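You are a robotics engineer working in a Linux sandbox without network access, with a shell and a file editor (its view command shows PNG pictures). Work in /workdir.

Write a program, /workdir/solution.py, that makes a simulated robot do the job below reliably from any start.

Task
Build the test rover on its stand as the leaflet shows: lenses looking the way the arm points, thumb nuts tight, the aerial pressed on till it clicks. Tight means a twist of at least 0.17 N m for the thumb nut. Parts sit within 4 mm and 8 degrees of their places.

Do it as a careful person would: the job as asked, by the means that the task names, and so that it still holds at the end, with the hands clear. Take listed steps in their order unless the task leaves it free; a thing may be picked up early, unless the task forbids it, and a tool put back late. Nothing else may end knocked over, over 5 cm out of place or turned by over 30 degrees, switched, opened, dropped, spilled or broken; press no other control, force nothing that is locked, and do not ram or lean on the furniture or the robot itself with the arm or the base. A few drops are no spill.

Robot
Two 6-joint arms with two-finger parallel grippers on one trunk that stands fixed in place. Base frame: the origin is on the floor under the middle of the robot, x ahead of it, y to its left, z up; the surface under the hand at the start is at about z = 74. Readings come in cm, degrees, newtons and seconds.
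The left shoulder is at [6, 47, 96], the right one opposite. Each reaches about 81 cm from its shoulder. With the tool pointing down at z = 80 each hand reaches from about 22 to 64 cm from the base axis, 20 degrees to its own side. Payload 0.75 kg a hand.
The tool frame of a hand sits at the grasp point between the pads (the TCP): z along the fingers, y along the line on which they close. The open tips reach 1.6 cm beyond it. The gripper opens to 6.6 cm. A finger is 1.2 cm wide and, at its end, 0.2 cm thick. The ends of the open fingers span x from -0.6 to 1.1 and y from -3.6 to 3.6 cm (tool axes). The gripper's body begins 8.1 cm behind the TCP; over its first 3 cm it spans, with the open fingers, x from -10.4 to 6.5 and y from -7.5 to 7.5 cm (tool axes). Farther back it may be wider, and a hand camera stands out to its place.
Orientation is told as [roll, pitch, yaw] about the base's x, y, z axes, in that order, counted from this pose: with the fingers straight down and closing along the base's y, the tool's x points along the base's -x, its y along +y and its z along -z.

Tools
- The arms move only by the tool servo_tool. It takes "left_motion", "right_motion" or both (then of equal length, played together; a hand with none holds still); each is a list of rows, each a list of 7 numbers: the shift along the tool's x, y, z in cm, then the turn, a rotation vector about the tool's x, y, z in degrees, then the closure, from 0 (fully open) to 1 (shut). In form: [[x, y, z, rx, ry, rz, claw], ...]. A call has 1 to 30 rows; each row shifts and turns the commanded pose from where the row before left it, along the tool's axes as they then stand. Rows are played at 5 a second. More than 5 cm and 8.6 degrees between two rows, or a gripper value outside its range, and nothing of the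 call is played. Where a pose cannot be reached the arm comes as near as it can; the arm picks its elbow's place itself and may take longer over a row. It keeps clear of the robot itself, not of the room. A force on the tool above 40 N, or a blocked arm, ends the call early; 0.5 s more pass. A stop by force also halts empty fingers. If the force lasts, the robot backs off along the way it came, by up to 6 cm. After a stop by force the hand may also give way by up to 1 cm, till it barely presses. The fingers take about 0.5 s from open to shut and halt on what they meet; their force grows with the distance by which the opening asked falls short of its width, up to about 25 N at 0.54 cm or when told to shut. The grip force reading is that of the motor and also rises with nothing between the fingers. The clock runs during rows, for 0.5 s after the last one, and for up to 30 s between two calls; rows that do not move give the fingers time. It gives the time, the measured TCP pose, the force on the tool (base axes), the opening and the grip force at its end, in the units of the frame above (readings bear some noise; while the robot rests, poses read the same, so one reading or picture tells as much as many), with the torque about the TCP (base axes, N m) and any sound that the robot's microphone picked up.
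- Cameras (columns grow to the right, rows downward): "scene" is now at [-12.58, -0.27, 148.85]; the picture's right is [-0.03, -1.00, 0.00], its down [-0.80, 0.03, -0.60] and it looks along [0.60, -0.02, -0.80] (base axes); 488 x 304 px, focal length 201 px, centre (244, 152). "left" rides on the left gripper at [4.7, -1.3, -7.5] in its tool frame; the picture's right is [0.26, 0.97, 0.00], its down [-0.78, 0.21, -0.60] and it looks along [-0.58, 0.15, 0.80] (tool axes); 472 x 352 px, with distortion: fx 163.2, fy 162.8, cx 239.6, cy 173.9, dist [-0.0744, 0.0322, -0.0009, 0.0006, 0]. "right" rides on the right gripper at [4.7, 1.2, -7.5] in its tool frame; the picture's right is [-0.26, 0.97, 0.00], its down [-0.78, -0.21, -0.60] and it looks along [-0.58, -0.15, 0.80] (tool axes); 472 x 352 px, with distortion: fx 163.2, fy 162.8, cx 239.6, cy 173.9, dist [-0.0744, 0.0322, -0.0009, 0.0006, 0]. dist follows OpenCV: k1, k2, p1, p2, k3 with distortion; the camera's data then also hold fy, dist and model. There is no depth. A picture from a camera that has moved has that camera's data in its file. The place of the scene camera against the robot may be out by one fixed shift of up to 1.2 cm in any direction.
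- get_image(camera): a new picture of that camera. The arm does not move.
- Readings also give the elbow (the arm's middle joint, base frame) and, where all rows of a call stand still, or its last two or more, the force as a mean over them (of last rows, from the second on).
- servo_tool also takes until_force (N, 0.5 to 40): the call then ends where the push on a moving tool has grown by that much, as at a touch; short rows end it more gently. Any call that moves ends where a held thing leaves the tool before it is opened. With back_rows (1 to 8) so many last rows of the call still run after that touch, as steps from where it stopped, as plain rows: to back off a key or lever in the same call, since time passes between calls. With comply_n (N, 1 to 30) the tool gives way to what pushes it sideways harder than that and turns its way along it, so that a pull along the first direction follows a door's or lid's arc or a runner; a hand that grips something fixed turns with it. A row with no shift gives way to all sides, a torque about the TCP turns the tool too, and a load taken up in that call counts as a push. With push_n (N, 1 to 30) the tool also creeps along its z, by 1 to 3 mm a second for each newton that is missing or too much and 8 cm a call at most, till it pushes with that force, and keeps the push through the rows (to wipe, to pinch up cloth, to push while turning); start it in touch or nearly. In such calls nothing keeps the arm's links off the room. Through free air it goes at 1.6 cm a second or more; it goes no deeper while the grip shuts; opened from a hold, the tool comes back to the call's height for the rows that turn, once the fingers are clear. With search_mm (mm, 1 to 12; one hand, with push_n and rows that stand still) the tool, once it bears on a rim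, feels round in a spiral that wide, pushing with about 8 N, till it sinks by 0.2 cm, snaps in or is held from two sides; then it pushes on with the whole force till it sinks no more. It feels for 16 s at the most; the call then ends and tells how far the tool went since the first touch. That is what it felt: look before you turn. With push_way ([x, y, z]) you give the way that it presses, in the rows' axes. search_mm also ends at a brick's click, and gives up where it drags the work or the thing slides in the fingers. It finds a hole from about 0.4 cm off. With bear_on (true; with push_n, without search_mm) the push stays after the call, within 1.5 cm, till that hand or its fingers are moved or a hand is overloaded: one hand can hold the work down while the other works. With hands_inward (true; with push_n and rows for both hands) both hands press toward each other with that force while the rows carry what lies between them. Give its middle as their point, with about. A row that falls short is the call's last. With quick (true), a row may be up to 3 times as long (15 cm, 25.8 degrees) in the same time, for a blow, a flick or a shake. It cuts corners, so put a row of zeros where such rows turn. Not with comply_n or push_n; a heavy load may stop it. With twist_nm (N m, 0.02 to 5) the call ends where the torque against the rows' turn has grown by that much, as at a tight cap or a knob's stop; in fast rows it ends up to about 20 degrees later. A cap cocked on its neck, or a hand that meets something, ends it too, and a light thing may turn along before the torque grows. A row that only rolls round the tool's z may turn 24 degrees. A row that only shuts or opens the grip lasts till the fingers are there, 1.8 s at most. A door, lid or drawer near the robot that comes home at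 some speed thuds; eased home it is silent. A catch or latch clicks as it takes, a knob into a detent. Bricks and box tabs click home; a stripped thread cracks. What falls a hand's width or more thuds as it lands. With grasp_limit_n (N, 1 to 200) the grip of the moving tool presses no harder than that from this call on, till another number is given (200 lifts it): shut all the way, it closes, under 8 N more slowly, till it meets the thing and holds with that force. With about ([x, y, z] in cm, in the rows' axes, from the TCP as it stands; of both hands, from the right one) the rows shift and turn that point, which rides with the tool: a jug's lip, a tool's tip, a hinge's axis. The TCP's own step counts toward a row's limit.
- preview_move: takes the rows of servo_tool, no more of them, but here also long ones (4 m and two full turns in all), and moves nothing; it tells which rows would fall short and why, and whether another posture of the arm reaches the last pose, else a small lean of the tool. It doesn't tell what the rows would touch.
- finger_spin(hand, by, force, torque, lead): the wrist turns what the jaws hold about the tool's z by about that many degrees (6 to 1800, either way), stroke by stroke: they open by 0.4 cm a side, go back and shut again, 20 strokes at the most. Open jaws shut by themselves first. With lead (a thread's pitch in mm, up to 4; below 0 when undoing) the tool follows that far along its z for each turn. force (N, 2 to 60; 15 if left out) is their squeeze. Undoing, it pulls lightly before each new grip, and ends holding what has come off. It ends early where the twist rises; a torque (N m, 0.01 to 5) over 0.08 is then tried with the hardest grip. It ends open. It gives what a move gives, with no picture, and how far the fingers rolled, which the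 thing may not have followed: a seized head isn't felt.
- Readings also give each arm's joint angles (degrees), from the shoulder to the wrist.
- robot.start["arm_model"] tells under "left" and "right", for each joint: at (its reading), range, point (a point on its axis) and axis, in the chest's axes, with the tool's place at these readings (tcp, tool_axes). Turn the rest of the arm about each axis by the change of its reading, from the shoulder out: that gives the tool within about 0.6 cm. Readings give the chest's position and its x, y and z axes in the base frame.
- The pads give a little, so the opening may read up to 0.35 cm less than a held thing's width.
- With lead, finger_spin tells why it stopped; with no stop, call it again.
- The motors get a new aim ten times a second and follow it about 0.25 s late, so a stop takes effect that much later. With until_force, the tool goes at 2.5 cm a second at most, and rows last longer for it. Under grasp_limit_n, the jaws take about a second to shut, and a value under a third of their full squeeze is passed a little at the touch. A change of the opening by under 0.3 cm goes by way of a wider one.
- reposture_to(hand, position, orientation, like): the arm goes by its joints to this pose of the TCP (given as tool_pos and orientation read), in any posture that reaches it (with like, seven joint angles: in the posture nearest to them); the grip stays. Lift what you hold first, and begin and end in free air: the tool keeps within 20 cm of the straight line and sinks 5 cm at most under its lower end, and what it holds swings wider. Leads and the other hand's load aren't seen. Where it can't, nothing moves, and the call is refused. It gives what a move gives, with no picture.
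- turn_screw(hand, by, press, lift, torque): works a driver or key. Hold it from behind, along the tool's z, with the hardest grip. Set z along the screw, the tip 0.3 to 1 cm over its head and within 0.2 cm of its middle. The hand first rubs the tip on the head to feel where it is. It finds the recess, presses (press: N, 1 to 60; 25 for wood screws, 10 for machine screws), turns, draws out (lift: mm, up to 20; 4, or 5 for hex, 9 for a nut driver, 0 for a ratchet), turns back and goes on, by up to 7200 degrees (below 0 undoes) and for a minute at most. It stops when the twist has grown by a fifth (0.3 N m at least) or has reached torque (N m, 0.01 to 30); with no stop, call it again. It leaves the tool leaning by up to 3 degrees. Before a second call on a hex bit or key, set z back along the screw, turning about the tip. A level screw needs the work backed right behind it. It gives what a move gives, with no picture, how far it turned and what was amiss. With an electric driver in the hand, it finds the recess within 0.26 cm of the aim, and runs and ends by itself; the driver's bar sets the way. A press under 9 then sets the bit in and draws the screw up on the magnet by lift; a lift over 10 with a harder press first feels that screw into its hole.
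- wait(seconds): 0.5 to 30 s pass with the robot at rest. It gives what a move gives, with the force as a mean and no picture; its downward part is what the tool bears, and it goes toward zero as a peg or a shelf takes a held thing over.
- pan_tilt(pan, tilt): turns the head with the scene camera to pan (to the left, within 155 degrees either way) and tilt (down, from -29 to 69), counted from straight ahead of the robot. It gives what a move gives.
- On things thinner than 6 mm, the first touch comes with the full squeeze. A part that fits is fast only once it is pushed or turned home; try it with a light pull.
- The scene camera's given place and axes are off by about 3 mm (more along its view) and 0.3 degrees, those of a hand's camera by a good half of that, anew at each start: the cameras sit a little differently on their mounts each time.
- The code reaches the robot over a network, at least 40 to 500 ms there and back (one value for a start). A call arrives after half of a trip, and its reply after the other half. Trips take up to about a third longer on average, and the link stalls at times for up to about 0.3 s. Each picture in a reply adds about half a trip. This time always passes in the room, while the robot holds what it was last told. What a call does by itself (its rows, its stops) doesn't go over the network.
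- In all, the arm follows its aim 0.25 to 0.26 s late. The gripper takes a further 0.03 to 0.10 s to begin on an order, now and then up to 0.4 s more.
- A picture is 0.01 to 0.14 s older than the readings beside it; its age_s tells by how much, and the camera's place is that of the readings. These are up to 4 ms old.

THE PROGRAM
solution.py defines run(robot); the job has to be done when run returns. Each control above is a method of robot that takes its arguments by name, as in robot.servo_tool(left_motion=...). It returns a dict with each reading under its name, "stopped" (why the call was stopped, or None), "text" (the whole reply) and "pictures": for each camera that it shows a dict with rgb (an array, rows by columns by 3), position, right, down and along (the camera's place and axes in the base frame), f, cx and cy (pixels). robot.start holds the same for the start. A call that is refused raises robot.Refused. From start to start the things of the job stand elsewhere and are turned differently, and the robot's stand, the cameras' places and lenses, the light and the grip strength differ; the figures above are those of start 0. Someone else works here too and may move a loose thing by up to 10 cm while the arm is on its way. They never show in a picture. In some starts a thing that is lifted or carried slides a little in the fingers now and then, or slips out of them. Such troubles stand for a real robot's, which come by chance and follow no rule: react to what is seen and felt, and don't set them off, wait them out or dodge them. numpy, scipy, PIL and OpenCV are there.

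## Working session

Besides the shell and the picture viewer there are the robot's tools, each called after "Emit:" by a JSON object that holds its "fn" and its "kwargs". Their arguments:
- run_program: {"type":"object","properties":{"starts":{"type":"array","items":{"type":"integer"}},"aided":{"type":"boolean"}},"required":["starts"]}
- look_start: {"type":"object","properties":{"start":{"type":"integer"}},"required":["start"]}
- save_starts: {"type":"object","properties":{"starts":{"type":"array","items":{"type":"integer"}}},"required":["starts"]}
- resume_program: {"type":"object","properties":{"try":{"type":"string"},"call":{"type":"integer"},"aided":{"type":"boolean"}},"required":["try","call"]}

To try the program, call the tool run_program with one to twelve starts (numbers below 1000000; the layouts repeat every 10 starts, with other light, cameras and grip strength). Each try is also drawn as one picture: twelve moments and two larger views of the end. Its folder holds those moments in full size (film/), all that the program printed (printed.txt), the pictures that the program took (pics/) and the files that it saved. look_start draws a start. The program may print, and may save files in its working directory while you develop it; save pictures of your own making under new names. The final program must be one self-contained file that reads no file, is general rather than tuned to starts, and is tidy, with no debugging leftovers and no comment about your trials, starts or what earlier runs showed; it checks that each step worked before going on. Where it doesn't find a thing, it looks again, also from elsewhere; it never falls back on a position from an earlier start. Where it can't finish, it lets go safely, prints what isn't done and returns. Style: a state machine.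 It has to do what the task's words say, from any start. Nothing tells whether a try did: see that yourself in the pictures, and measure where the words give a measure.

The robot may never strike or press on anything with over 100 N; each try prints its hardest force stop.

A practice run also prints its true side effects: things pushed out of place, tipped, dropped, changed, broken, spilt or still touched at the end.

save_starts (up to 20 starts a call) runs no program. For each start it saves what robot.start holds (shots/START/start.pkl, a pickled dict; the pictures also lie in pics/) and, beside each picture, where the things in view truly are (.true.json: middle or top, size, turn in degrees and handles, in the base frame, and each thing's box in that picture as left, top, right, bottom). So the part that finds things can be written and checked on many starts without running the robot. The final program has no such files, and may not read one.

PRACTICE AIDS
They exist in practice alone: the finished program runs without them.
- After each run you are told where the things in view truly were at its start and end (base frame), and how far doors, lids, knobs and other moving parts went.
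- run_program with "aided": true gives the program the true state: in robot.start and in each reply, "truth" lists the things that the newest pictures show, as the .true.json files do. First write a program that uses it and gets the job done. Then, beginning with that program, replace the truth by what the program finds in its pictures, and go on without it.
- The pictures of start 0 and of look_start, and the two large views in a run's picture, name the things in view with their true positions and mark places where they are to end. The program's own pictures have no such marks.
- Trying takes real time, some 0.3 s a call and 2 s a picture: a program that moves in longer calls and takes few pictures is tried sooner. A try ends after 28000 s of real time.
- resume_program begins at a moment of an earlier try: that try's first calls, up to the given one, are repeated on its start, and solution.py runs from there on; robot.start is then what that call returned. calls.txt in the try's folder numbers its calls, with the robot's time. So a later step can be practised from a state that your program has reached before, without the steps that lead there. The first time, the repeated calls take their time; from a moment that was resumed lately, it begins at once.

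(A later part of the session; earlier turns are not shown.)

```bash
cd /workdir && ls -la . src dev && wc -l src/*.py dev/*.py
```

```text
.:
total 48
drwxr-xr-x 10 agent agent 4096 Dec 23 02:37 .
drwxr-xr-x 22 root  root  4096 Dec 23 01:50 ..
drwxr-xr-x  3 agent agent 4096 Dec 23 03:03 dev
drwxr-xr-x  2 agent agent 4096 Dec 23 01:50 pics
drwxr-xr-x 25 agent agent 4096 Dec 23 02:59 runs
drwxr-xr-x 36 agent agent 4096 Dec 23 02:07 shots
-rw-r--r--  1 agent agent 1538 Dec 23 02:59 solution.py
drwxr-xr-x  2 agent agent 4096 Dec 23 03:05 src
drwxr-xr-x  2 agent agent 4096 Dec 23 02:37 src_old
drwxr-xr-x  3 agent agent 4096 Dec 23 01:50 start0
drwxr-xr-x  2 agent agent 4096 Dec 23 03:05 tmp

dev:
total 192
drwxr-xr-x  3 agent agent  4096 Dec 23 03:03 .
drwxr-xr-x 10 agent agent  4096 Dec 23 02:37 ..
drwxr-xr-x  2 agent agent  4096 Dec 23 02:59 __pycache__
-rw-r--r--  1 agent agent  4786 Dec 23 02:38 ba.py
-rw-r--r--  1 agent agent  3727 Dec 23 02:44 ba2.py
-rw-r--r--  1 agent agent  7499 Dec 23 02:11 base0.py
-rw-r--r--  1 agent agent   141 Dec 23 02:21 build.py
-rw-r--r--  1 agent agent  1849 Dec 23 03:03 col.py
-rw-r--r--  1 agent agent  2424 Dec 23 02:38 dv.py
-rw-r--r--  1 agent agent  1103 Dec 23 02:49 ed.py
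-rw-r--r--  1 agent agent  2853 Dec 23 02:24 em.py
-rw-r--r--  1 agent agent  1525 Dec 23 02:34 fr.py
-rw-r--r--  1 agent agent  1747 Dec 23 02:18 geo.py
-rw-r--r--  1 agent agent  6997 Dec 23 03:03 harness.py
-rwxr-xr-x  1 agent agent    77 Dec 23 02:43 last.sh
-rwxr-xr-x  1 agent agent   293 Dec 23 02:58 lg
-rw-r--r--  1 agent agent   591 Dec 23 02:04 mont.py
-rw-r--r--  1 agent agent  1584 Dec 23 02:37 oldadjust.py
-rw-r--r--  1 agent agent   902 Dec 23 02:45 plot.py
-rw-r--r--  1 agent agent  1378 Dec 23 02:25 reinit.py
-rw-r--r--  1 agent agent 89343 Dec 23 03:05 rover.py
-rw-r--r--  1 agent agent  1334 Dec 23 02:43 see.py
-rw-r--r--  1 agent agent  3304 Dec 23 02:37 sets.py
-rw-r--r--  1 agent agent   263 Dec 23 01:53 up.py

src:
total 120
drwxr-xr-x  2 agent agent  4096 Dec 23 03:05 .
drwxr-xr-x 10 agent agent  4096 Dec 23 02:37 ..
-rw-r--r--  1 agent agent  3616 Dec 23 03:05 10_geometry.py
-rw-r--r--  1 agent agent 13050 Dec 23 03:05 20_shapes.py
-rw-r--r--  1 agent agent  5475 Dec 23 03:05 30_models.py
-rw-r--r--  1 agent agent 13321 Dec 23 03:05 40_vision.py
-rw-r--r--  1 agent agent  7708 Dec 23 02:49 50_arm.py
-rw-r--r--  1 agent agent  5361 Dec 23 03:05 55_parts.py
-rw-r--r--  1 agent agent  5063 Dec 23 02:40 60_world.py
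-rw-r--r--  1 agent agent 12381 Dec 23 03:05 65_find.py
-rw-r--r--  1 agent agent 11291 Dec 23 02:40 70_plan.py
-rw-r--r--  1 agent agent  5447 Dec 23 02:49 75_move.py
-rw-r--r--  1 agent agent  6630 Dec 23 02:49 80_build.py
   108 src/10_geometry.py
   243 src/20_shapes.py
   137 src/30_models.py
   242 src/40_vision.py
   157 src/50_arm.py
    97 src/55_parts.py
   116 src/60_world.py
   217 src/65_find.py
   210 src/70_plan.py
   113 src/75_move.py
   168 src/80_build.py
    69 dev/ba.py
    59 dev/ba2.py
   132 dev/base0.py
     3 dev/build.py
    26 dev/col.py
    40 dev/dv.py
    22 dev/ed.py
    36 dev/em.py
    26 dev/fr.py
    33 dev/geo.py
   112 dev/harness.py
    10 dev/mont.py
    29 dev/oldadjust.py
    11 dev/plot.py
    23 dev/reinit.py
  1808 dev/rover.py
    19 dev/see.py
    50 dev/sets.py
     6 dev/up.py
  4322 total
```

```bash
cd /workdir && cat src/10_geometry.py src/20_shapes.py
```

```text
"""Builds the test rover on its stand.

Every thing on the bench is described by boxes and rods. Pictures are matched against these
models, which places the cameras and the parts in the frame of the bench (origin on the mat under
the middle of the stand). A state machine takes the leaflet's steps in their order: it finds the
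part, plans grips and regrips, picks, fits and checks it. Lengths are in cm, angles in degrees.
"""
import os

os.environ.setdefault("OPENBLAS_NUM_THREADS", "1")

import itertools
from collections import Counter, namedtuple
from functools import cached_property

import cv2
import numpy as np
from scipy.linalg import block_diag
from scipy.optimize import nnls
from scipy.spatial import ConvexHull
from scipy.spatial.distance import cdist
from scipy.spatial.transform import Rotation

cv2.setNumThreads(1)

# ---------------------------------------------------------------- geometry

EX, EY, EZ = np.eye(3)
RANDOM = np.random.default_rng(0)
norm = np.linalg.norm


def unit(v):
    v = np.asarray(v, float)
    return v / np.maximum(norm(v, axis=-1, keepdims=True), 1e-12)


def frame(rotation=np.eye(3), position=(0, 0, 0)):
    """A 4 x 4 pose, or a stack of them."""
    rotation, position = np.asarray(rotation, float), np.asarray(position, float)
    pose = np.zeros(np.broadcast_shapes(rotation.shape[:-2], position.shape[:-1]) + (4, 4))
    pose[..., :3, :3], pose[..., :3, 3], pose[..., 3, 3] = rotation, position, 1
    return pose


def shift(x=0, y=0, z=0):
    return frame(position=(x, y, z))


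def rotation_by(vectors):
    matrices = Rotation.from_rotvec(np.reshape(vectors, (-1, 3))).as_matrix()
    return matrices.reshape(np.shape(vectors) + (3,))


def turn(axis, degrees):
    return frame(rotation_by(np.multiply.outer(np.radians(degrees), axis)))


def inverse(pose):
    back = np.swapaxes(pose[..., :3, :3], -1, -2)
    return frame(back, -(back @ pose[..., :3, 3:])[..., 0])


def carry(pose, points):
    """Points moved by a pose; a stack of poses gives a stack of point sets."""
    moved = np.asarray(points) @ np.swapaxes(pose[..., :3, :3], -1, -2)
    return moved + (pose[..., None, :3, 3] if np.ndim(points) > 1 else pose[..., :3, 3])


def screw(twist, pivot=np.zeros(3)):
    """The motion that turns by twist[:3] (radians) about the pivot and shifts by twist[3:]."""
    rotation = rotation_by(twist[..., :3])
    return frame(rotation, pivot + twist[..., 3:] - rotation @ pivot)


def twist_between(start, end, pivot):
    """The twist about the pivot that takes one pose to another."""
    motion = end @ inverse(start)
    return np.r_[Rotation.from_matrix(motion[:3, :3]).as_rotvec(), carry(motion, pivot) - pivot]


def angle_between(a, b):
    trace = (a[..., :3, :3] * b[..., :3, :3]).sum((-1, -2))
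    return np.degrees(np.arccos(np.clip((trace - 1) / 2, -1, 1)))


def upright(direction):
    """The shortest turn that brings a direction straight up."""
    return frame(Rotation.align_vectors([EZ], [direction])[0].as_matrix())


def spaced(points, count):
    """The indices of so many points that lie far from each other."""
    gaps, chosen = norm(points - points.mean(0), axis=1) + 1e3, []
    for _ in range(count):
        chosen.append(gaps.argmax())
        gaps = np.minimum(gaps, norm(points - points[chosen[-1]], axis=1))
    return np.array(chosen)


def skew(v):
    return np.array([[0, -v[2], v[1]], [v[2], 0, -v[0]], [-v[1], v[0], 0.]])


def spread(degrees, cm):
    """The covariance of a twist with these standard deviations."""
    return np.diag(np.r_[np.radians(degrees) * np.ones(3), np.multiply(cm, np.ones(3))] ** 2)


# ---------------------------------------------------------------- solids

(UNKNOWN, MAT, TABLE, WHITE, METAL, BLACK, GOLD, YELLOW, ORANGE, RED, GREEN, BLUE, NAVY,
 BROWN) = range(14)

# A box has its half sizes in `half`; a rod has its lower radius, upper radius and half length.
Solid = namedtuple("Solid", "round paint pose half")


def box(paint, x, y, z):
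    """A box from ranges along x, y and z; a single number stands for a range about zero."""
    low, high = np.array([r if np.ndim(r) else (-r, r) for r in (x, y, z)], float).T
    return [Solid(False, paint, shift(*(low + high) / 2), abs(high - low) / 2)]


def rod(paint, radius, z, top=None):
    half = np.array([radius, radius if top is None else top, (z[1] - z[0]) / 2])
    return [Solid(True, paint, shift(z=(z[0] + z[1]) / 2), half)]


def walls(paint, x, y, thick, z):
    """Four walls round an opening; x and y are the outer half sizes."""
    return (box(paint, x, (y - thick, y), z) + box(paint, x, (-y, thick - y), z)
            + box(paint, (x - thick, x), y - thick, z) + box(paint, (-x, thick - x), y - thick, z))


def put(pose, solids):
    return [s._replace(pose=pose @ s.pose) for s in solids]


def at(x, y, solids):
    return put(shift(x, y), solids)


class Shape:
    """A rigid set of solids, with points sampled along its edges and over its faces."""

    def __init__(self, solids, step=0.25):
        self.round = np.array([s.round for s in solids])
        self.paint = np.array([s.paint for s in solids])
        self.pose = np.array([s.pose for s in solids])
        self.half = np.array([s.half for s in solids])
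        self.into = inverse(self.pose).astype(np.float32)
        self.extent = self.half.copy()
        self.extent[self.round, :2] = self.half[self.round, :2].max(1, keepdims=True)
        self._sample_edges(step)
        self.low, self.high = self.edges.min(0), self.edges.max(0)
        self.middle = (self.low + self.high) / 2
        self.radius = norm(self.edges - self.middle, axis=1).max()

    def points(self, index, spots):
        """Places of spots that are given in their solids' own measure, from -1 to 1."""
        scale = self.half[index].copy()
        radius = (scale[:, 0] * (1 - spots[:, 2]) + scale[:, 1] * (1 + spots[:, 2])) / 2
        scale[:, :2] = np.where(self.round[index, None], radius[:, None], scale[:, :2])
        return self.directions(index, spots * scale) + self.pose[index, :3, 3]

    def directions(self, index, vectors):
        return np.einsum("nij,nj->ni", self.pose[index, :3, :3], vectors)

    def distances(self, points):
        """Signed distances from each solid to each point."""
        local = self.into[:, :3, :3] @ points.T.astype(np.float32) + self.into[:, :3, 3:]
        gap = abs(local) - self.half[..., None].astype(np.float32)
        (x, y, z), (lower, upper, half) = local[self.round].swapaxes(0, 1), self.half[self.round].T[..., None]
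        slope, out = (upper - lower) / (2 * half), np.sqrt(x * x + y * y)
        flank = (out - (lower + upper) / 2 - slope * np.clip(z, -half, half)) / np.hypot(1, slope)
        gap[self.round, 0], gap[self.round, 1] = np.maximum(flank, out - np.maximum(lower, upper)), -99
        outside = np.maximum(gap, 0)
        return np.sqrt((outside * outside).sum(1)) + np.minimum(gap.max(1), 0)

    @cached_property
    def faces(self):
        """Points scattered over the surface, with their normals and paints."""
        random, areas = np.random.default_rng(0), self.extent.prod(1, keepdims=True) / self.extent
        index, axis = np.divmod(random.choice(areas.size, 2000, p=areas.ravel() / areas.sum()), 3)
        spots = random.uniform(-1, 1, (len(index), 3))
        normals = np.eye(3)[axis] * np.sign(spots)
        spots = np.where(normals, normals, spots)
        rods = self.round[index]
        spots[rods, :2] = unit(spots[rods, :2]) * abs(spots[rods, :2]).max(1, keepdims=True)
        half, flank = self.half[index], rods & (axis < 2)
        normals[flank] = unit(np.c_[spots[:, :2], (half[:, 0] - half[:, 1]) / (2 * half[:, 2])])[flank]
        points, normals = self.points(index, spots), self.directions(index, normals)
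        bare = self.paint_at(points + 0.01 * normals) == UNKNOWN
        return points[bare], normals[bare], self.paint[index[bare]]

    @cached_property
    def hull(self):
        """A few points that stand for the shape when it is carried past other things."""
        points = np.vstack([self.edges, self.faces[0]])
        return points[spaced(points, int(20 + 7 * self.radius))]

    @cached_property
    def beds(self):
        """Poses in which the shape lies on a face of its convex hull, the likeliest first, and their chances."""
        hull = ConvexHull(self.edges)
        a, b, c = self.edges[hull.simplices].swapaxes(0, 1)
        _, first, face = np.unique(np.round(hull.equations[:, :3] * 20) + 0, True, True, axis=0)
        areas = np.bincount(face, norm(np.cross(b - a, c - a), axis=1))
        order = np.argsort(-areas)
        return (np.array([shift(z=-plane[3]) @ upright(-plane[:3]) for plane in hull.equations[first[order]]]),
                areas[order] / areas.sum())

    @cached_property
    def sights(self):
        """Many directions, and for each some points that show from there, their paints and the area."""
        random, found = np.random.default_rng(0), []
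        directions = unit(random.normal(size=(3000, 3)))
        grid = np.mgrid[-1:1:40j, -1:1:40j, :1].reshape(3, -1).T * self.radius
        for direction in directions[spaced(directions, 150)]:
            eye = self.middle + 30 * direction
            scene = Scene([Body("", self, np.eye(4))], eye)
            rays = unit(grid @ upright(direction)[:3, :3] - 30 * direction)
            depth, met = scene.cast(rays)
            hits = np.flatnonzero(met >= 0)
            some = hits[((np.arange(60) + random.random(60)) * len(hits) / 60).astype(int)]
            found.append((direction, np.float32(eye + rays[some] * depth[some, None]).T, scene.paint[met[some]],
                          len(hits) * (self.radius / 20) ** 2))
        return [np.array(column) for column in zip(*found)]

    def paint_at(self, points):
        distances = self.distances(points)
        return np.where(distances.min(0) < 0, self.paint[distances.argmin(0)], UNKNOWN)

    def _sample_edges(self, step):
        found = []
        for i, half in enumerate(self.half):
            if self.round[i]:
                for end, radius in ((-1, half[0]), (1, half[1])):
                    around = np.linspace(0, 2 * np.pi, max(8, int(6.3 * radius / step)), False)
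                    out = np.c_[np.cos(around), np.sin(around), 0 * around]
                    found.append((i, out + end * EZ, np.cross(EZ, out), out, end * EZ))
                continue
            for axis, a, b in itertools.product(range(3), (-1, 1), (-1, 1)):
                along, first, second = np.roll(np.eye(3), -axis, 0)
                count = int(2 * half[axis] / max(step, half[axis] / 50) + 0.3)
                spots = np.outer((2 * np.arange(count) + 1 - count) / max(count, 1), along)
                found.append((i, spots + a * first + b * second, along, a * first, b * second))
        index = np.concatenate([np.full(len(f[1]), f[0]) for f in found])
        line = np.concatenate([np.full(len(f[1]), n) for n, f in enumerate(found)])
        spots, along, first, second = (
            np.vstack([np.broadcast_to(f[k], f[1].shape) for f in found]) for k in range(1, 5))
        points = self.points(index, spots)
        along, first, second = (self.directions(index, v) for v in (along, first, second))
        beside = [self.paint_at(points + 0.004 * v)
                  for v in (first - second, second - first, first + second)]
        flush = ((beside[0] == self.paint[index]) & (beside[1] == UNKNOWN)
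                 | (beside[1] == self.paint[index]) & (beside[0] == UNKNOWN))
        keep = np.where(beside[2] == UNKNOWN, ~flush,
                        (beside[0] == UNKNOWN) | (beside[1] == UNKNOWN))
        self.edges, self.tangents, self.lines = points[keep], along[keep], line[keep]
        self.edge_solids, self.edge_spots = index[keep], spots[keep]
        counts = np.where(self.round, 2 * self.half[:, 2] / step + 0.3, 0).astype(int)
        self.flank_solids = np.repeat(np.arange(len(counts)), counts)
        self.flank_heights = np.concatenate([(2 * np.arange(n) + 1 - n) / max(n, 1) for n in counts])

    def outline(self, eye):
        """Edge points, with the flanks of the rods as seen from the eye: places, tangents, lines."""
        index = np.tile(self.flank_solids, 2)
        side = np.repeat([-1, 1], len(self.flank_solids))
        local, half = carry(inverse(self.pose), eye)[index], self.half[index]
        slope = (half[:, 1] - half[:, 0]) / (2 * half[:, 2])
        ratio = (half[:, :2].mean(1) + slope * local[:, 2]) / (norm(local[:, :2], axis=1) + 1e-9)
        around = np.arctan2(local[:, 1], local[:, 0]) + side * np.arccos(np.clip(ratio, -1, 1))
        spots = np.c_[np.cos(around), np.sin(around), np.tile(self.flank_heights, 2)]
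        along = self.directions(index, unit(np.c_[spots[:, :2] * slope[:, None], 0 * slope + 1]))
        seen = abs(ratio) < 1
        self.dev = np.r_[self.edge_solids, index[seen]], np.vstack([self.edge_spots, spots[seen]])  # DEV
        return (np.vstack([self.edges, self.points(index, spots)[seen]]),
                np.vstack([self.tangents, along[seen]]),
                np.r_[self.lines, (-2 * index - 1 - (side > 0))[seen]])


class Body:
    """A shape at a pose in the bench's frame."""

    def __init__(self, name, shape, pose):
        self.name, self.shape, self.pose = name, shape, pose

    @property
    def centre(self):
        return carry(self.pose, self.shape.middle)


def clearance(bodies, centres, radii, enough):
    """The least gap between the bodies and a set of balls, for each set in a stack of them."""
    points = centres.reshape(-1, 3)
    radii = np.broadcast_to(radii, centres.shape[:-1]).ravel()
    gaps, spots = np.full(len(points), float(enough)), np.ascontiguousarray(points.T, np.float32)
    reach = (radii + enough).astype(np.float32)
    for body in bodies:
        half = abs(body.pose[:3, :3]) @ (body.shape.high - body.shape.middle)
        outside = abs(spots - np.float32(body.centre)[:, None]) - np.float32(half)[:, None]
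        near = np.flatnonzero(outside.max(0) < reach)
        for some in np.split(near, range(4000, len(near), 4000)) if len(near) else ():
            distances = body.shape.distances(carry(inverse(body.pose), points[some])).min(0)
            gaps[some] = np.minimum(gaps[some], distances - radii[some])
    return gaps.reshape(centres.shape[:-1]).min(-1)


class Scene:
    """The solids of some bodies, ready for casting rays from one eye."""

    def __init__(self, bodies, eye):
        def gather(field):
            return np.concatenate([getattr(b.shape, field) for b in bodies])

        poses = np.concatenate([b.pose @ b.shape.pose for b in bodies])
        self.round, self.half, self.extent = gather("round"), gather("half"), gather("extent")
        self.paint = np.r_[gather("paint"), UNKNOWN]
        self.owner = np.r_[np.repeat(range(len(bodies)), [len(b.shape.half) for b in bodies]), -1]
        self.axes, self.eye = poses[:, :3, :3], carry(inverse(poses), eye)
        towards = poses[:, :3, 3] - eye
        room = (towards ** 2).sum(1) - (self.extent ** 2).sum(1)
        self.towards = towards.astype(np.float32)
        self.cone = np.where(room > 0, np.sqrt(abs(room)) - 1e-3, -np.inf).astype(np.float32)

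    def cast(self, rays):
        """For unit rays: how far they go, and the solid that they meet (-1 for none)."""
        ray, solid = np.nonzero(rays.astype(np.float32) @ self.towards.T > self.cone)
        way = np.einsum("ni,nij->jn", rays[ray], self.axes[solid]) + 1e-12
        eye, extent = self.eye[solid].T, self.extent[solid].T
        middle, width = -eye / way, extent / abs(way)
        enter, leave = (middle - width).max(0), (middle + width).min(0)
        rods = np.flatnonzero(self.round[solid] & (enter < leave))
        (ex, ey, ez), (wx, wy, wz), half = eye[:, rods], way[:, rods], self.half[solid[rods]].T
        slope = (half[1] - half[0]) / (2 * half[2])
        radius, growth = (half[0] + half[1]) / 2 + slope * ez, slope * wz
        a = wx * wx + wy * wy - growth * growth
        b = ex * wx + ey * wy - radius * growth
        c = ex * ex + ey * ey - radius * radius
        first, root = enter[rods], b * b - a * c
        flank = (-b - np.sqrt(abs(root))) / a
        flank = np.where((root > 0) & (flank > first), flank, np.inf)
        enter[rods] = np.where((a * first + 2 * b) * first + c < 0, first, flank)
        hits = np.flatnonzero((enter < leave) & (enter > 0))
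        hits = hits[np.argsort(-enter[hits])]
        depth, met = np.full(len(rays), np.inf), np.full(len(rays), -1)
        depth[ray[hits]], met[ray[hits]] = enter[hits], solid[hits]
        return depth, met
```

```bash
cd /workdir && cat src/30_models.py src/55_parts.py
```

```text
# ---------------------------------------------------------------- models of the bench and the parts

MAT_HEIGHT = 75
MAT_SPAN = np.array([(-22, -46.44), (12, 45.5)])
TABLE_SPAN = np.array([(-29, -53), (24, 56)])
STAND_AT = (-0.44, -0.48)


def table_model():
    return (box(TABLE, (-26.48, 53), (-50.06, 53.28), (-4, -1))
            + box(BROWN, (-22, 12), 46, (-1, -1 / 10)) + box(MAT, (-21.96, 11.96), (-46.44, 45.46), (-1 / 10, 0)))


def stand_model():
    top = 4.46
    guide = (box(YELLOW, 0.85, (0, 0.33), (top - 0.33, top + 0.46))
             + put(shift(0, 0, top + 0.35) @ turn(EX, -23.04), box(YELLOW, 0.95, (0, 0.10), (0, 0.79))))
    solids = box(YELLOW, 4.46, 10.95, (0, 1.05)) + box(YELLOW, 5.50, 9.21, (top - 0.27, top))
    for half_turn, side in itertools.product((0, 180), (-1, 1)):
        solids += put(turn(EZ, half_turn) @ shift(side * 3.20, 10.14),
                      guide + box(YELLOW, 0.83, (-1, 0), (top - 0.30, top)))
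        solids += put(turn(EZ, half_turn + 90) @ shift(side * 3.88, 5.13), guide)
    for side in (-1, 1):
        solids += at(0, side * 6.01, rod(METAL, 1.21, (1, top - 1 / 10)))
    return at(*STAND_AT, solids)


def rack_model():
    top = 8.12
    solids = box(BLACK, 1.58, 9.95, (5.99, top))
    for side in (-1, 1):
        solids += at(0, side * 3.98, box(BLACK, 1.15, 1.16, (0, 7)))
        solids += at(side * 4.68, 0, box(BLACK, 1.10, 9.46, (0, 0.41)))
    return at(4, 32, solids)


def holders_model():
    solids = (at(-17, 16, walls(BLACK, 0.93, 0.93, 0.32, (0, 1.50)))
              + at(-16.97, 8.02, box(BLACK, 0.40, 0.41, (0, 0.95)))
              + at(-16.97, -1.00, rod(BLACK, 0.78, (0, 1.18)))
              + at(-16.97, -7.99, rod(RED, 0.76, (0, 0.59)))
              + at(-16.96, -14.00, walls(BLACK, 0.83, 0.83, 0.30, (0, 3.14))))
    slot = at(-5.57, 0, walls(BLACK, 0.92, 1.53, 0.30, (0, 1.67)))
    return solids + at(0, -49 / 2, slot) + at(0, -39, slot)


def chassis_model():
    rim, floor = 4.27, 0.23
    solids = walls(WHITE, 10.01, 5.01, 0.34, (0, rim)) + box(WHITE, 49 / 5, 24 / 5, (0, floor))
    solids += at(-4.00, 0, walls(BLUE, 3.45, 2.15, 0.29, (floor, 0.92)))
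    solids += at(3.80, 0, walls(GREEN, 2.95, 2.45, 0.29, (floor, 0.92)))
    solids += at(10.54, 0, walls(ORANGE, 0.81, 0.83, 0.31, (1.60, 3.67)))
    for side in (-1, 1):
        solids += at(side * 8.59, 0, rod(METAL, 0.49, (floor, 4.22)) + rod(METAL, 0.28, (4, 6.06)))
        for place in (-1, 0, 1):
            solids += at(place * 7.79, side * 5.53, walls(METAL, 0.83, 0.83, 0.32, (1.61, 3.67)))
    return solids


def leg_model():
    hub = shift(0, 0, -4.82) @ turn(EX, 90)
    return (box(METAL, 0.49, 0.49, (-1.99, 0)) + box(METAL, 0.71, (-7 / 2, 0.44), (0, 0.46))
            + at(0, -3.90, rod(GOLD, 1.07, (-0.82, 1.87))) + box(METAL, 0.61, (-2.23, -1.85), (-5.36, 0))
            + put(hub, rod(BLACK, 2.91, (2.54, 5.24)) + rod(METAL, 0.37, (2, 3))))


def battery_model():
    band = 1.18
    return (box(BLUE, (-3.09, -band), 1.79, (0, 2.86)) + box(BLUE, (band, 3.08), 1.79, (0, 2.85))
            + box(BLACK, band, 1.80, (0, 2.87)))


def computer_model():
    solids = box(GREEN, 2.58, 2.08, (0, 2.24))
    for fin in range(-7, 8, 2):
        solids += at(fin * 0.31, 0, box(GREEN, 0.12, 1.89, (2, 2.85)))
    return solids


def arm_model():
    return (box(ORANGE, 0.47, 0.49, (-1.90, 0)) + box(ORANGE, 0.66, (-2, 0.42), (0, 0.55))
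            + at(0, -2.11, rod(ORANGE, 0.89, (-0.59, 2.24))) + box(ORANGE, 0.41, (-6, -2), (0.81, 1.79))
            + at(0, -6.00, rod(BLACK, 0.87, (-0.52, 2.09)) + rod(METAL, 0.18, (-2.59, 0))))


def deck_model():
    top = 0.27
    solids = (box(METAL, 10.02, 6.30, (0, top)) + box(GOLD, 1.33, 1.14, (top, 2.42))
              + at(-4.51, 3.04, rod(WHITE, 0.78, (top, 1.60)) + rod(BLACK, 0.44, (top, 1.62)))
              + at(-4.52, -3.39, rod(RED, 0.38, (top, 1.04)))
              + at(4.99, -2.99, walls(WHITE, 0.94, 0.94, 0.29, (top, 1.87))))
    for side in (-1, 1):
        solids += at(0, side * 5.01, walls(BLUE, 1.52, 0.62, 0.29, (top, 1.64)))
        solids += at(side * 8.60, 0, rod(BLACK, 0.35, (1 / 10, top + 1 / 100)))
    return solids


def nut_model():
    return rod(BLACK, 1.00, (0, 1.20))


def wing_model():
    return (box(WHITE, 6 / 5, 3 / 10, (-7 / 5, 0)) + box(WHITE, 1.49, 1.04, (0, 1.51))
            + box(NAVY, 6.01, (-6.94, -1.29), (0.29, 0.43)))


def mast_model():
    return (box(WHITE, 0.57, 0.59, (0, 17 / 10)) + rod(WHITE, 0.91, (1.70, 1.98))
            + rod(WHITE, 0.71, (17 / 10, 10)) + rod(GOLD, 0.89, (9.82, 10.40))
            + box(METAL, 0.43, 0.43, (10, 11.59)))


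def whip_model():
    shoulder = 1.65
    return (rod(RED, 0.78, (0, shoulder)) + rod(RED, 0.80, (shoulder, 2.22), 0.26)
            + rod(RED, 0.21, (1, 7.45)))


def dish_model():
    rim = 4.62
    return (rod(METAL, 0.41, (0, 2)) + rod(GOLD, 0.67, (1.51, 39 / 10))
            + rod(GOLD, 0.70, (3.66, rim), 2.49) + rod(METAL, 0.30, (9 / 2, 4.70)))


def head_model():
    solids = box(WHITE, 1.39, 2.69, (1.27, 3.25)) + walls(WHITE, 0.91, 0.86, 0.30, (0, 3 / 2))
    for side in (-1, 1):
        solids += put(shift(0, side * 1.70, 2.27) @ turn(EY, 90), rod(BLACK, 0.73, (1, 2.19)))
    return solids



def beyond_solids():
    """Room behind the mat that the basket and the leaflet take."""
    return (box(WHITE, (13, 45), (8, 60), (-1, 21 / 2))
            + put(shift(18, 0, -1) @ turn(EY, 26), box(WHITE, (0, 20), (-45, 5), (0, 32))))


# ---------------------------------------------------------------- the parts and the leaflet's steps

# A place where two fingers can hold a part: its middle, the line of closing, its width and a cost.
Hold = namedtuple("Hold", "point line width cost")
PAD = shift(-0.3, 0, 0)
PLAY = 1.1


def across(line, width, points, cost=0):
    return [Hold(np.array(point, float), line, width, cost) for point in points]


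def around(width, points, cost=0, step=15):
    return [hold for line in turn(EZ, np.arange(0, 180, step))[:, :3, 0] for hold in across(line, width, points, cost)]


class Kind:
    """A kind of part: how it can be held, the turn that leaves it the same, and how deep it goes in."""

    def __init__(self, name, solids, holds, same_after, depth, stands=False, homes=()):
        self.name, self.shape, self.holds = name, Shape(solids), holds
        self.twins = turn(EZ, np.arange(0, 360, same_after))
        self.depth, self.stands, self.homes = depth, stands, list(homes)

    @cached_property
    def grips(self):
        """Poses of the tool in the part's frame, with the widths and costs of these grips."""
        poses, widths, costs, alone = [], [], [], [Body(self.name, self.shape, np.eye(4))]
        for hold in self.holds:
            closing = frame(position=hold.point) @ inverse(upright(hold.line)) @ turn(EX, (90, -90))
            deep = (closing[:, None] @ turn(EY, np.arange(0, 360, 15)) @ PAD).reshape(-1, 4, 4)
            balls = hand_balls(hold.width + 0.4)
            for depth, cost in ((0.2, 0), (0.7, 0.5), (1.2, 1.5)):
                tools = deep @ shift(z=-depth)
                gaps = clearance(alone, carry(tools, balls[:, :3]), balls[:, 3] * 1.1, 0.5)
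                poses.append(tools[gaps > 0.05])
                widths += [hold.width] * len(poses[-1])
                costs += [hold.cost + cost] * len(poses[-1])
        return np.concatenate(poses), np.array(widths), np.array(costs, float)


class Part(Body):
    def __init__(self, kind, pose):
        super().__init__(kind.name, kind.shape, pose)
        self.kind, self.job = kind, None


SIDES = (-1, 1)
CHASSIS = Kind("chassis", chassis_model(),
               across(EY, 0.3, [(x, y * 4.85, 3.1) for x in (-2.6, 2.6) for y in SIDES])
               + across(EX, 0.3, [(x * 9.85, y * 2.7, 3.1) for x in SIDES for y in SIDES], 4), 360, 1.1, True)
LEG = Kind("wheel leg", leg_model(),
           around(2.15, [(0, -3.9, 1.1)]) + across(EZ, 2.7, [(0, -4.1, 0.5)], 2)
           + across(EY, 2.7, [(1.6 * x, -3.9, 1.6 * z - 4.8) for x, z, _ in turn(EZ, range(0, 360, 45))[:, :3, 0]], 3),
           360, 2.0)
BATTERY = Kind("battery", battery_model(),
               across(EY, 3.6, [(0, 0, 1.9)]) + across(EY, 3.6, [(x * 1.9, 0, 1.9) for x in SIDES], 1.5)
               + across(EZ, 2.9, [(x * 1.9, 0, 1.43) for x in (-1, 0, 1)], 2), 180, 0.7, True)
COMPUTER = Kind("computer", computer_model(),
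                across(EY, 4.2, [(0, 0, 1.5)]) + across(EX, 5.2, [(0, 0, 1.5)], 1)
                + across(EY, 4.2, [(x * 1.5, 0, 1.5) for x in SIDES], 1.5)
                + across(EZ, 2.9, [(0, 0, 1.43)], 2), 180, 0.7, True)
CORER = Kind("coring arm", arm_model(),
             around(1.8, [(0, -2.1, 1.2)]) + around(1.8, [(0, -6, 1)], 3, 30)
             + across(EZ, 2.85, [(0, -2.1, 0.83)], 1) + across(EX, 1.3, [(0, -0.3, 0.3)], 4), 360, 1.9)
DECK = Kind("deck", deck_model(),
            across(EX, 2.65, [(0, 0, 1.4)]) + across(EY, 2.3, [(0, 0, 1.4)])
            + across(EZ, 0.3, [(x * 3.2, y * 5.5, 0.1) for x in SIDES for y in SIDES], 6), 360, 1.9, True)
NUT = Kind("thumb nut", nut_model(), around(2, [(0, 0, 0.75)]) + across(EZ, 1.2, [(0, 0, 0.6)], 5), 30, 0, True)
WING = Kind("solar wing", wing_model(),
            across(EX, 3, [(0, 0, 0.9)]) + across(EY, 2.1, [(0, 0, 1.1)], 1)
            + across(EZ, 0.2, [(x * 5.1, y, 0.36) for x in SIDES for y in (-2.3, -4)] + [(0, -6, 0.36)], 5), 360, 1.4)
MAST = Kind("mast", mast_model(),
            around(1.4, [(0, 0, 4)], 0, 30) + around(1.4, [(0, 0, 8.4)], 1, 30)
            + around(1.8, [(0, 0, 10.1)], 3, 45), 90, 1.5)
WHIP = Kind("red aerial", whip_model(),
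            around(1.55, [(0, 0, 1.1)]) + around(0.4, [(0, 0, 4.5)], 6, 30), 30, 0.8)
DISH = Kind("dish", dish_model(), around(1.35, [(0, 0, 2.5)]) + around(5, [(0, 0, 4.3)], 2, 30), 30, 1.3)
HEAD = Kind("camera head", head_model(),
            across(EX, 2.8, [(0, 0, 2.7)], 1) + across(EY, 5.4, [(0, 0, 2.3)])
            + across(EX, 3.6, [(0.4, y * 1.7, 2.3) for y in SIDES], 2)
            + across(EZ, 2, [(0, y * 2, 2.26) for y in SIDES], 3), 360, 1.2, True)

# A part's place: the kind of part that it goes onto (none for the stand), and its pose on that.
Job = namedtuple("Job", "kind onto x y z yaw")
LEAFLET = [
    [Job(CHASSIS, None, *STAND_AT, 4.5, -90)],
    [Job(LEG, CHASSIS, x, y * 5.53, 3.67, 90 + 90 * y) for x in (-7.8, 0, 7.8) for y in SIDES],
    [Job(BATTERY, CHASSIS, -4, 0, 0.23, 0), Job(COMPUTER, CHASSIS, 3.8, 0, 0.23, 0)],
    [Job(CORER, CHASSIS, 10.53, 0, 3.67, 90)],
    [Job(DECK, CHASSIS, 0, 0, 4.27, 0)],
    [Job(NUT, CHASSIS, x * 8.6, 0, 6.1, 0) for x in SIDES],
    [Job(WING, DECK, 0, y * 5.01, 1.64, 90 + 90 * y) for y in SIDES],
    [Job(MAST, DECK, 5, -3, 0.3, 0), Job(WHIP, DECK, -4.5, -3.4, 0.3, 0), Job(DISH, DECK, -4.5, 3.04, 0.3, 0)],
    [Job(HEAD, MAST, 0, 0, 10.4, 0)]]
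```

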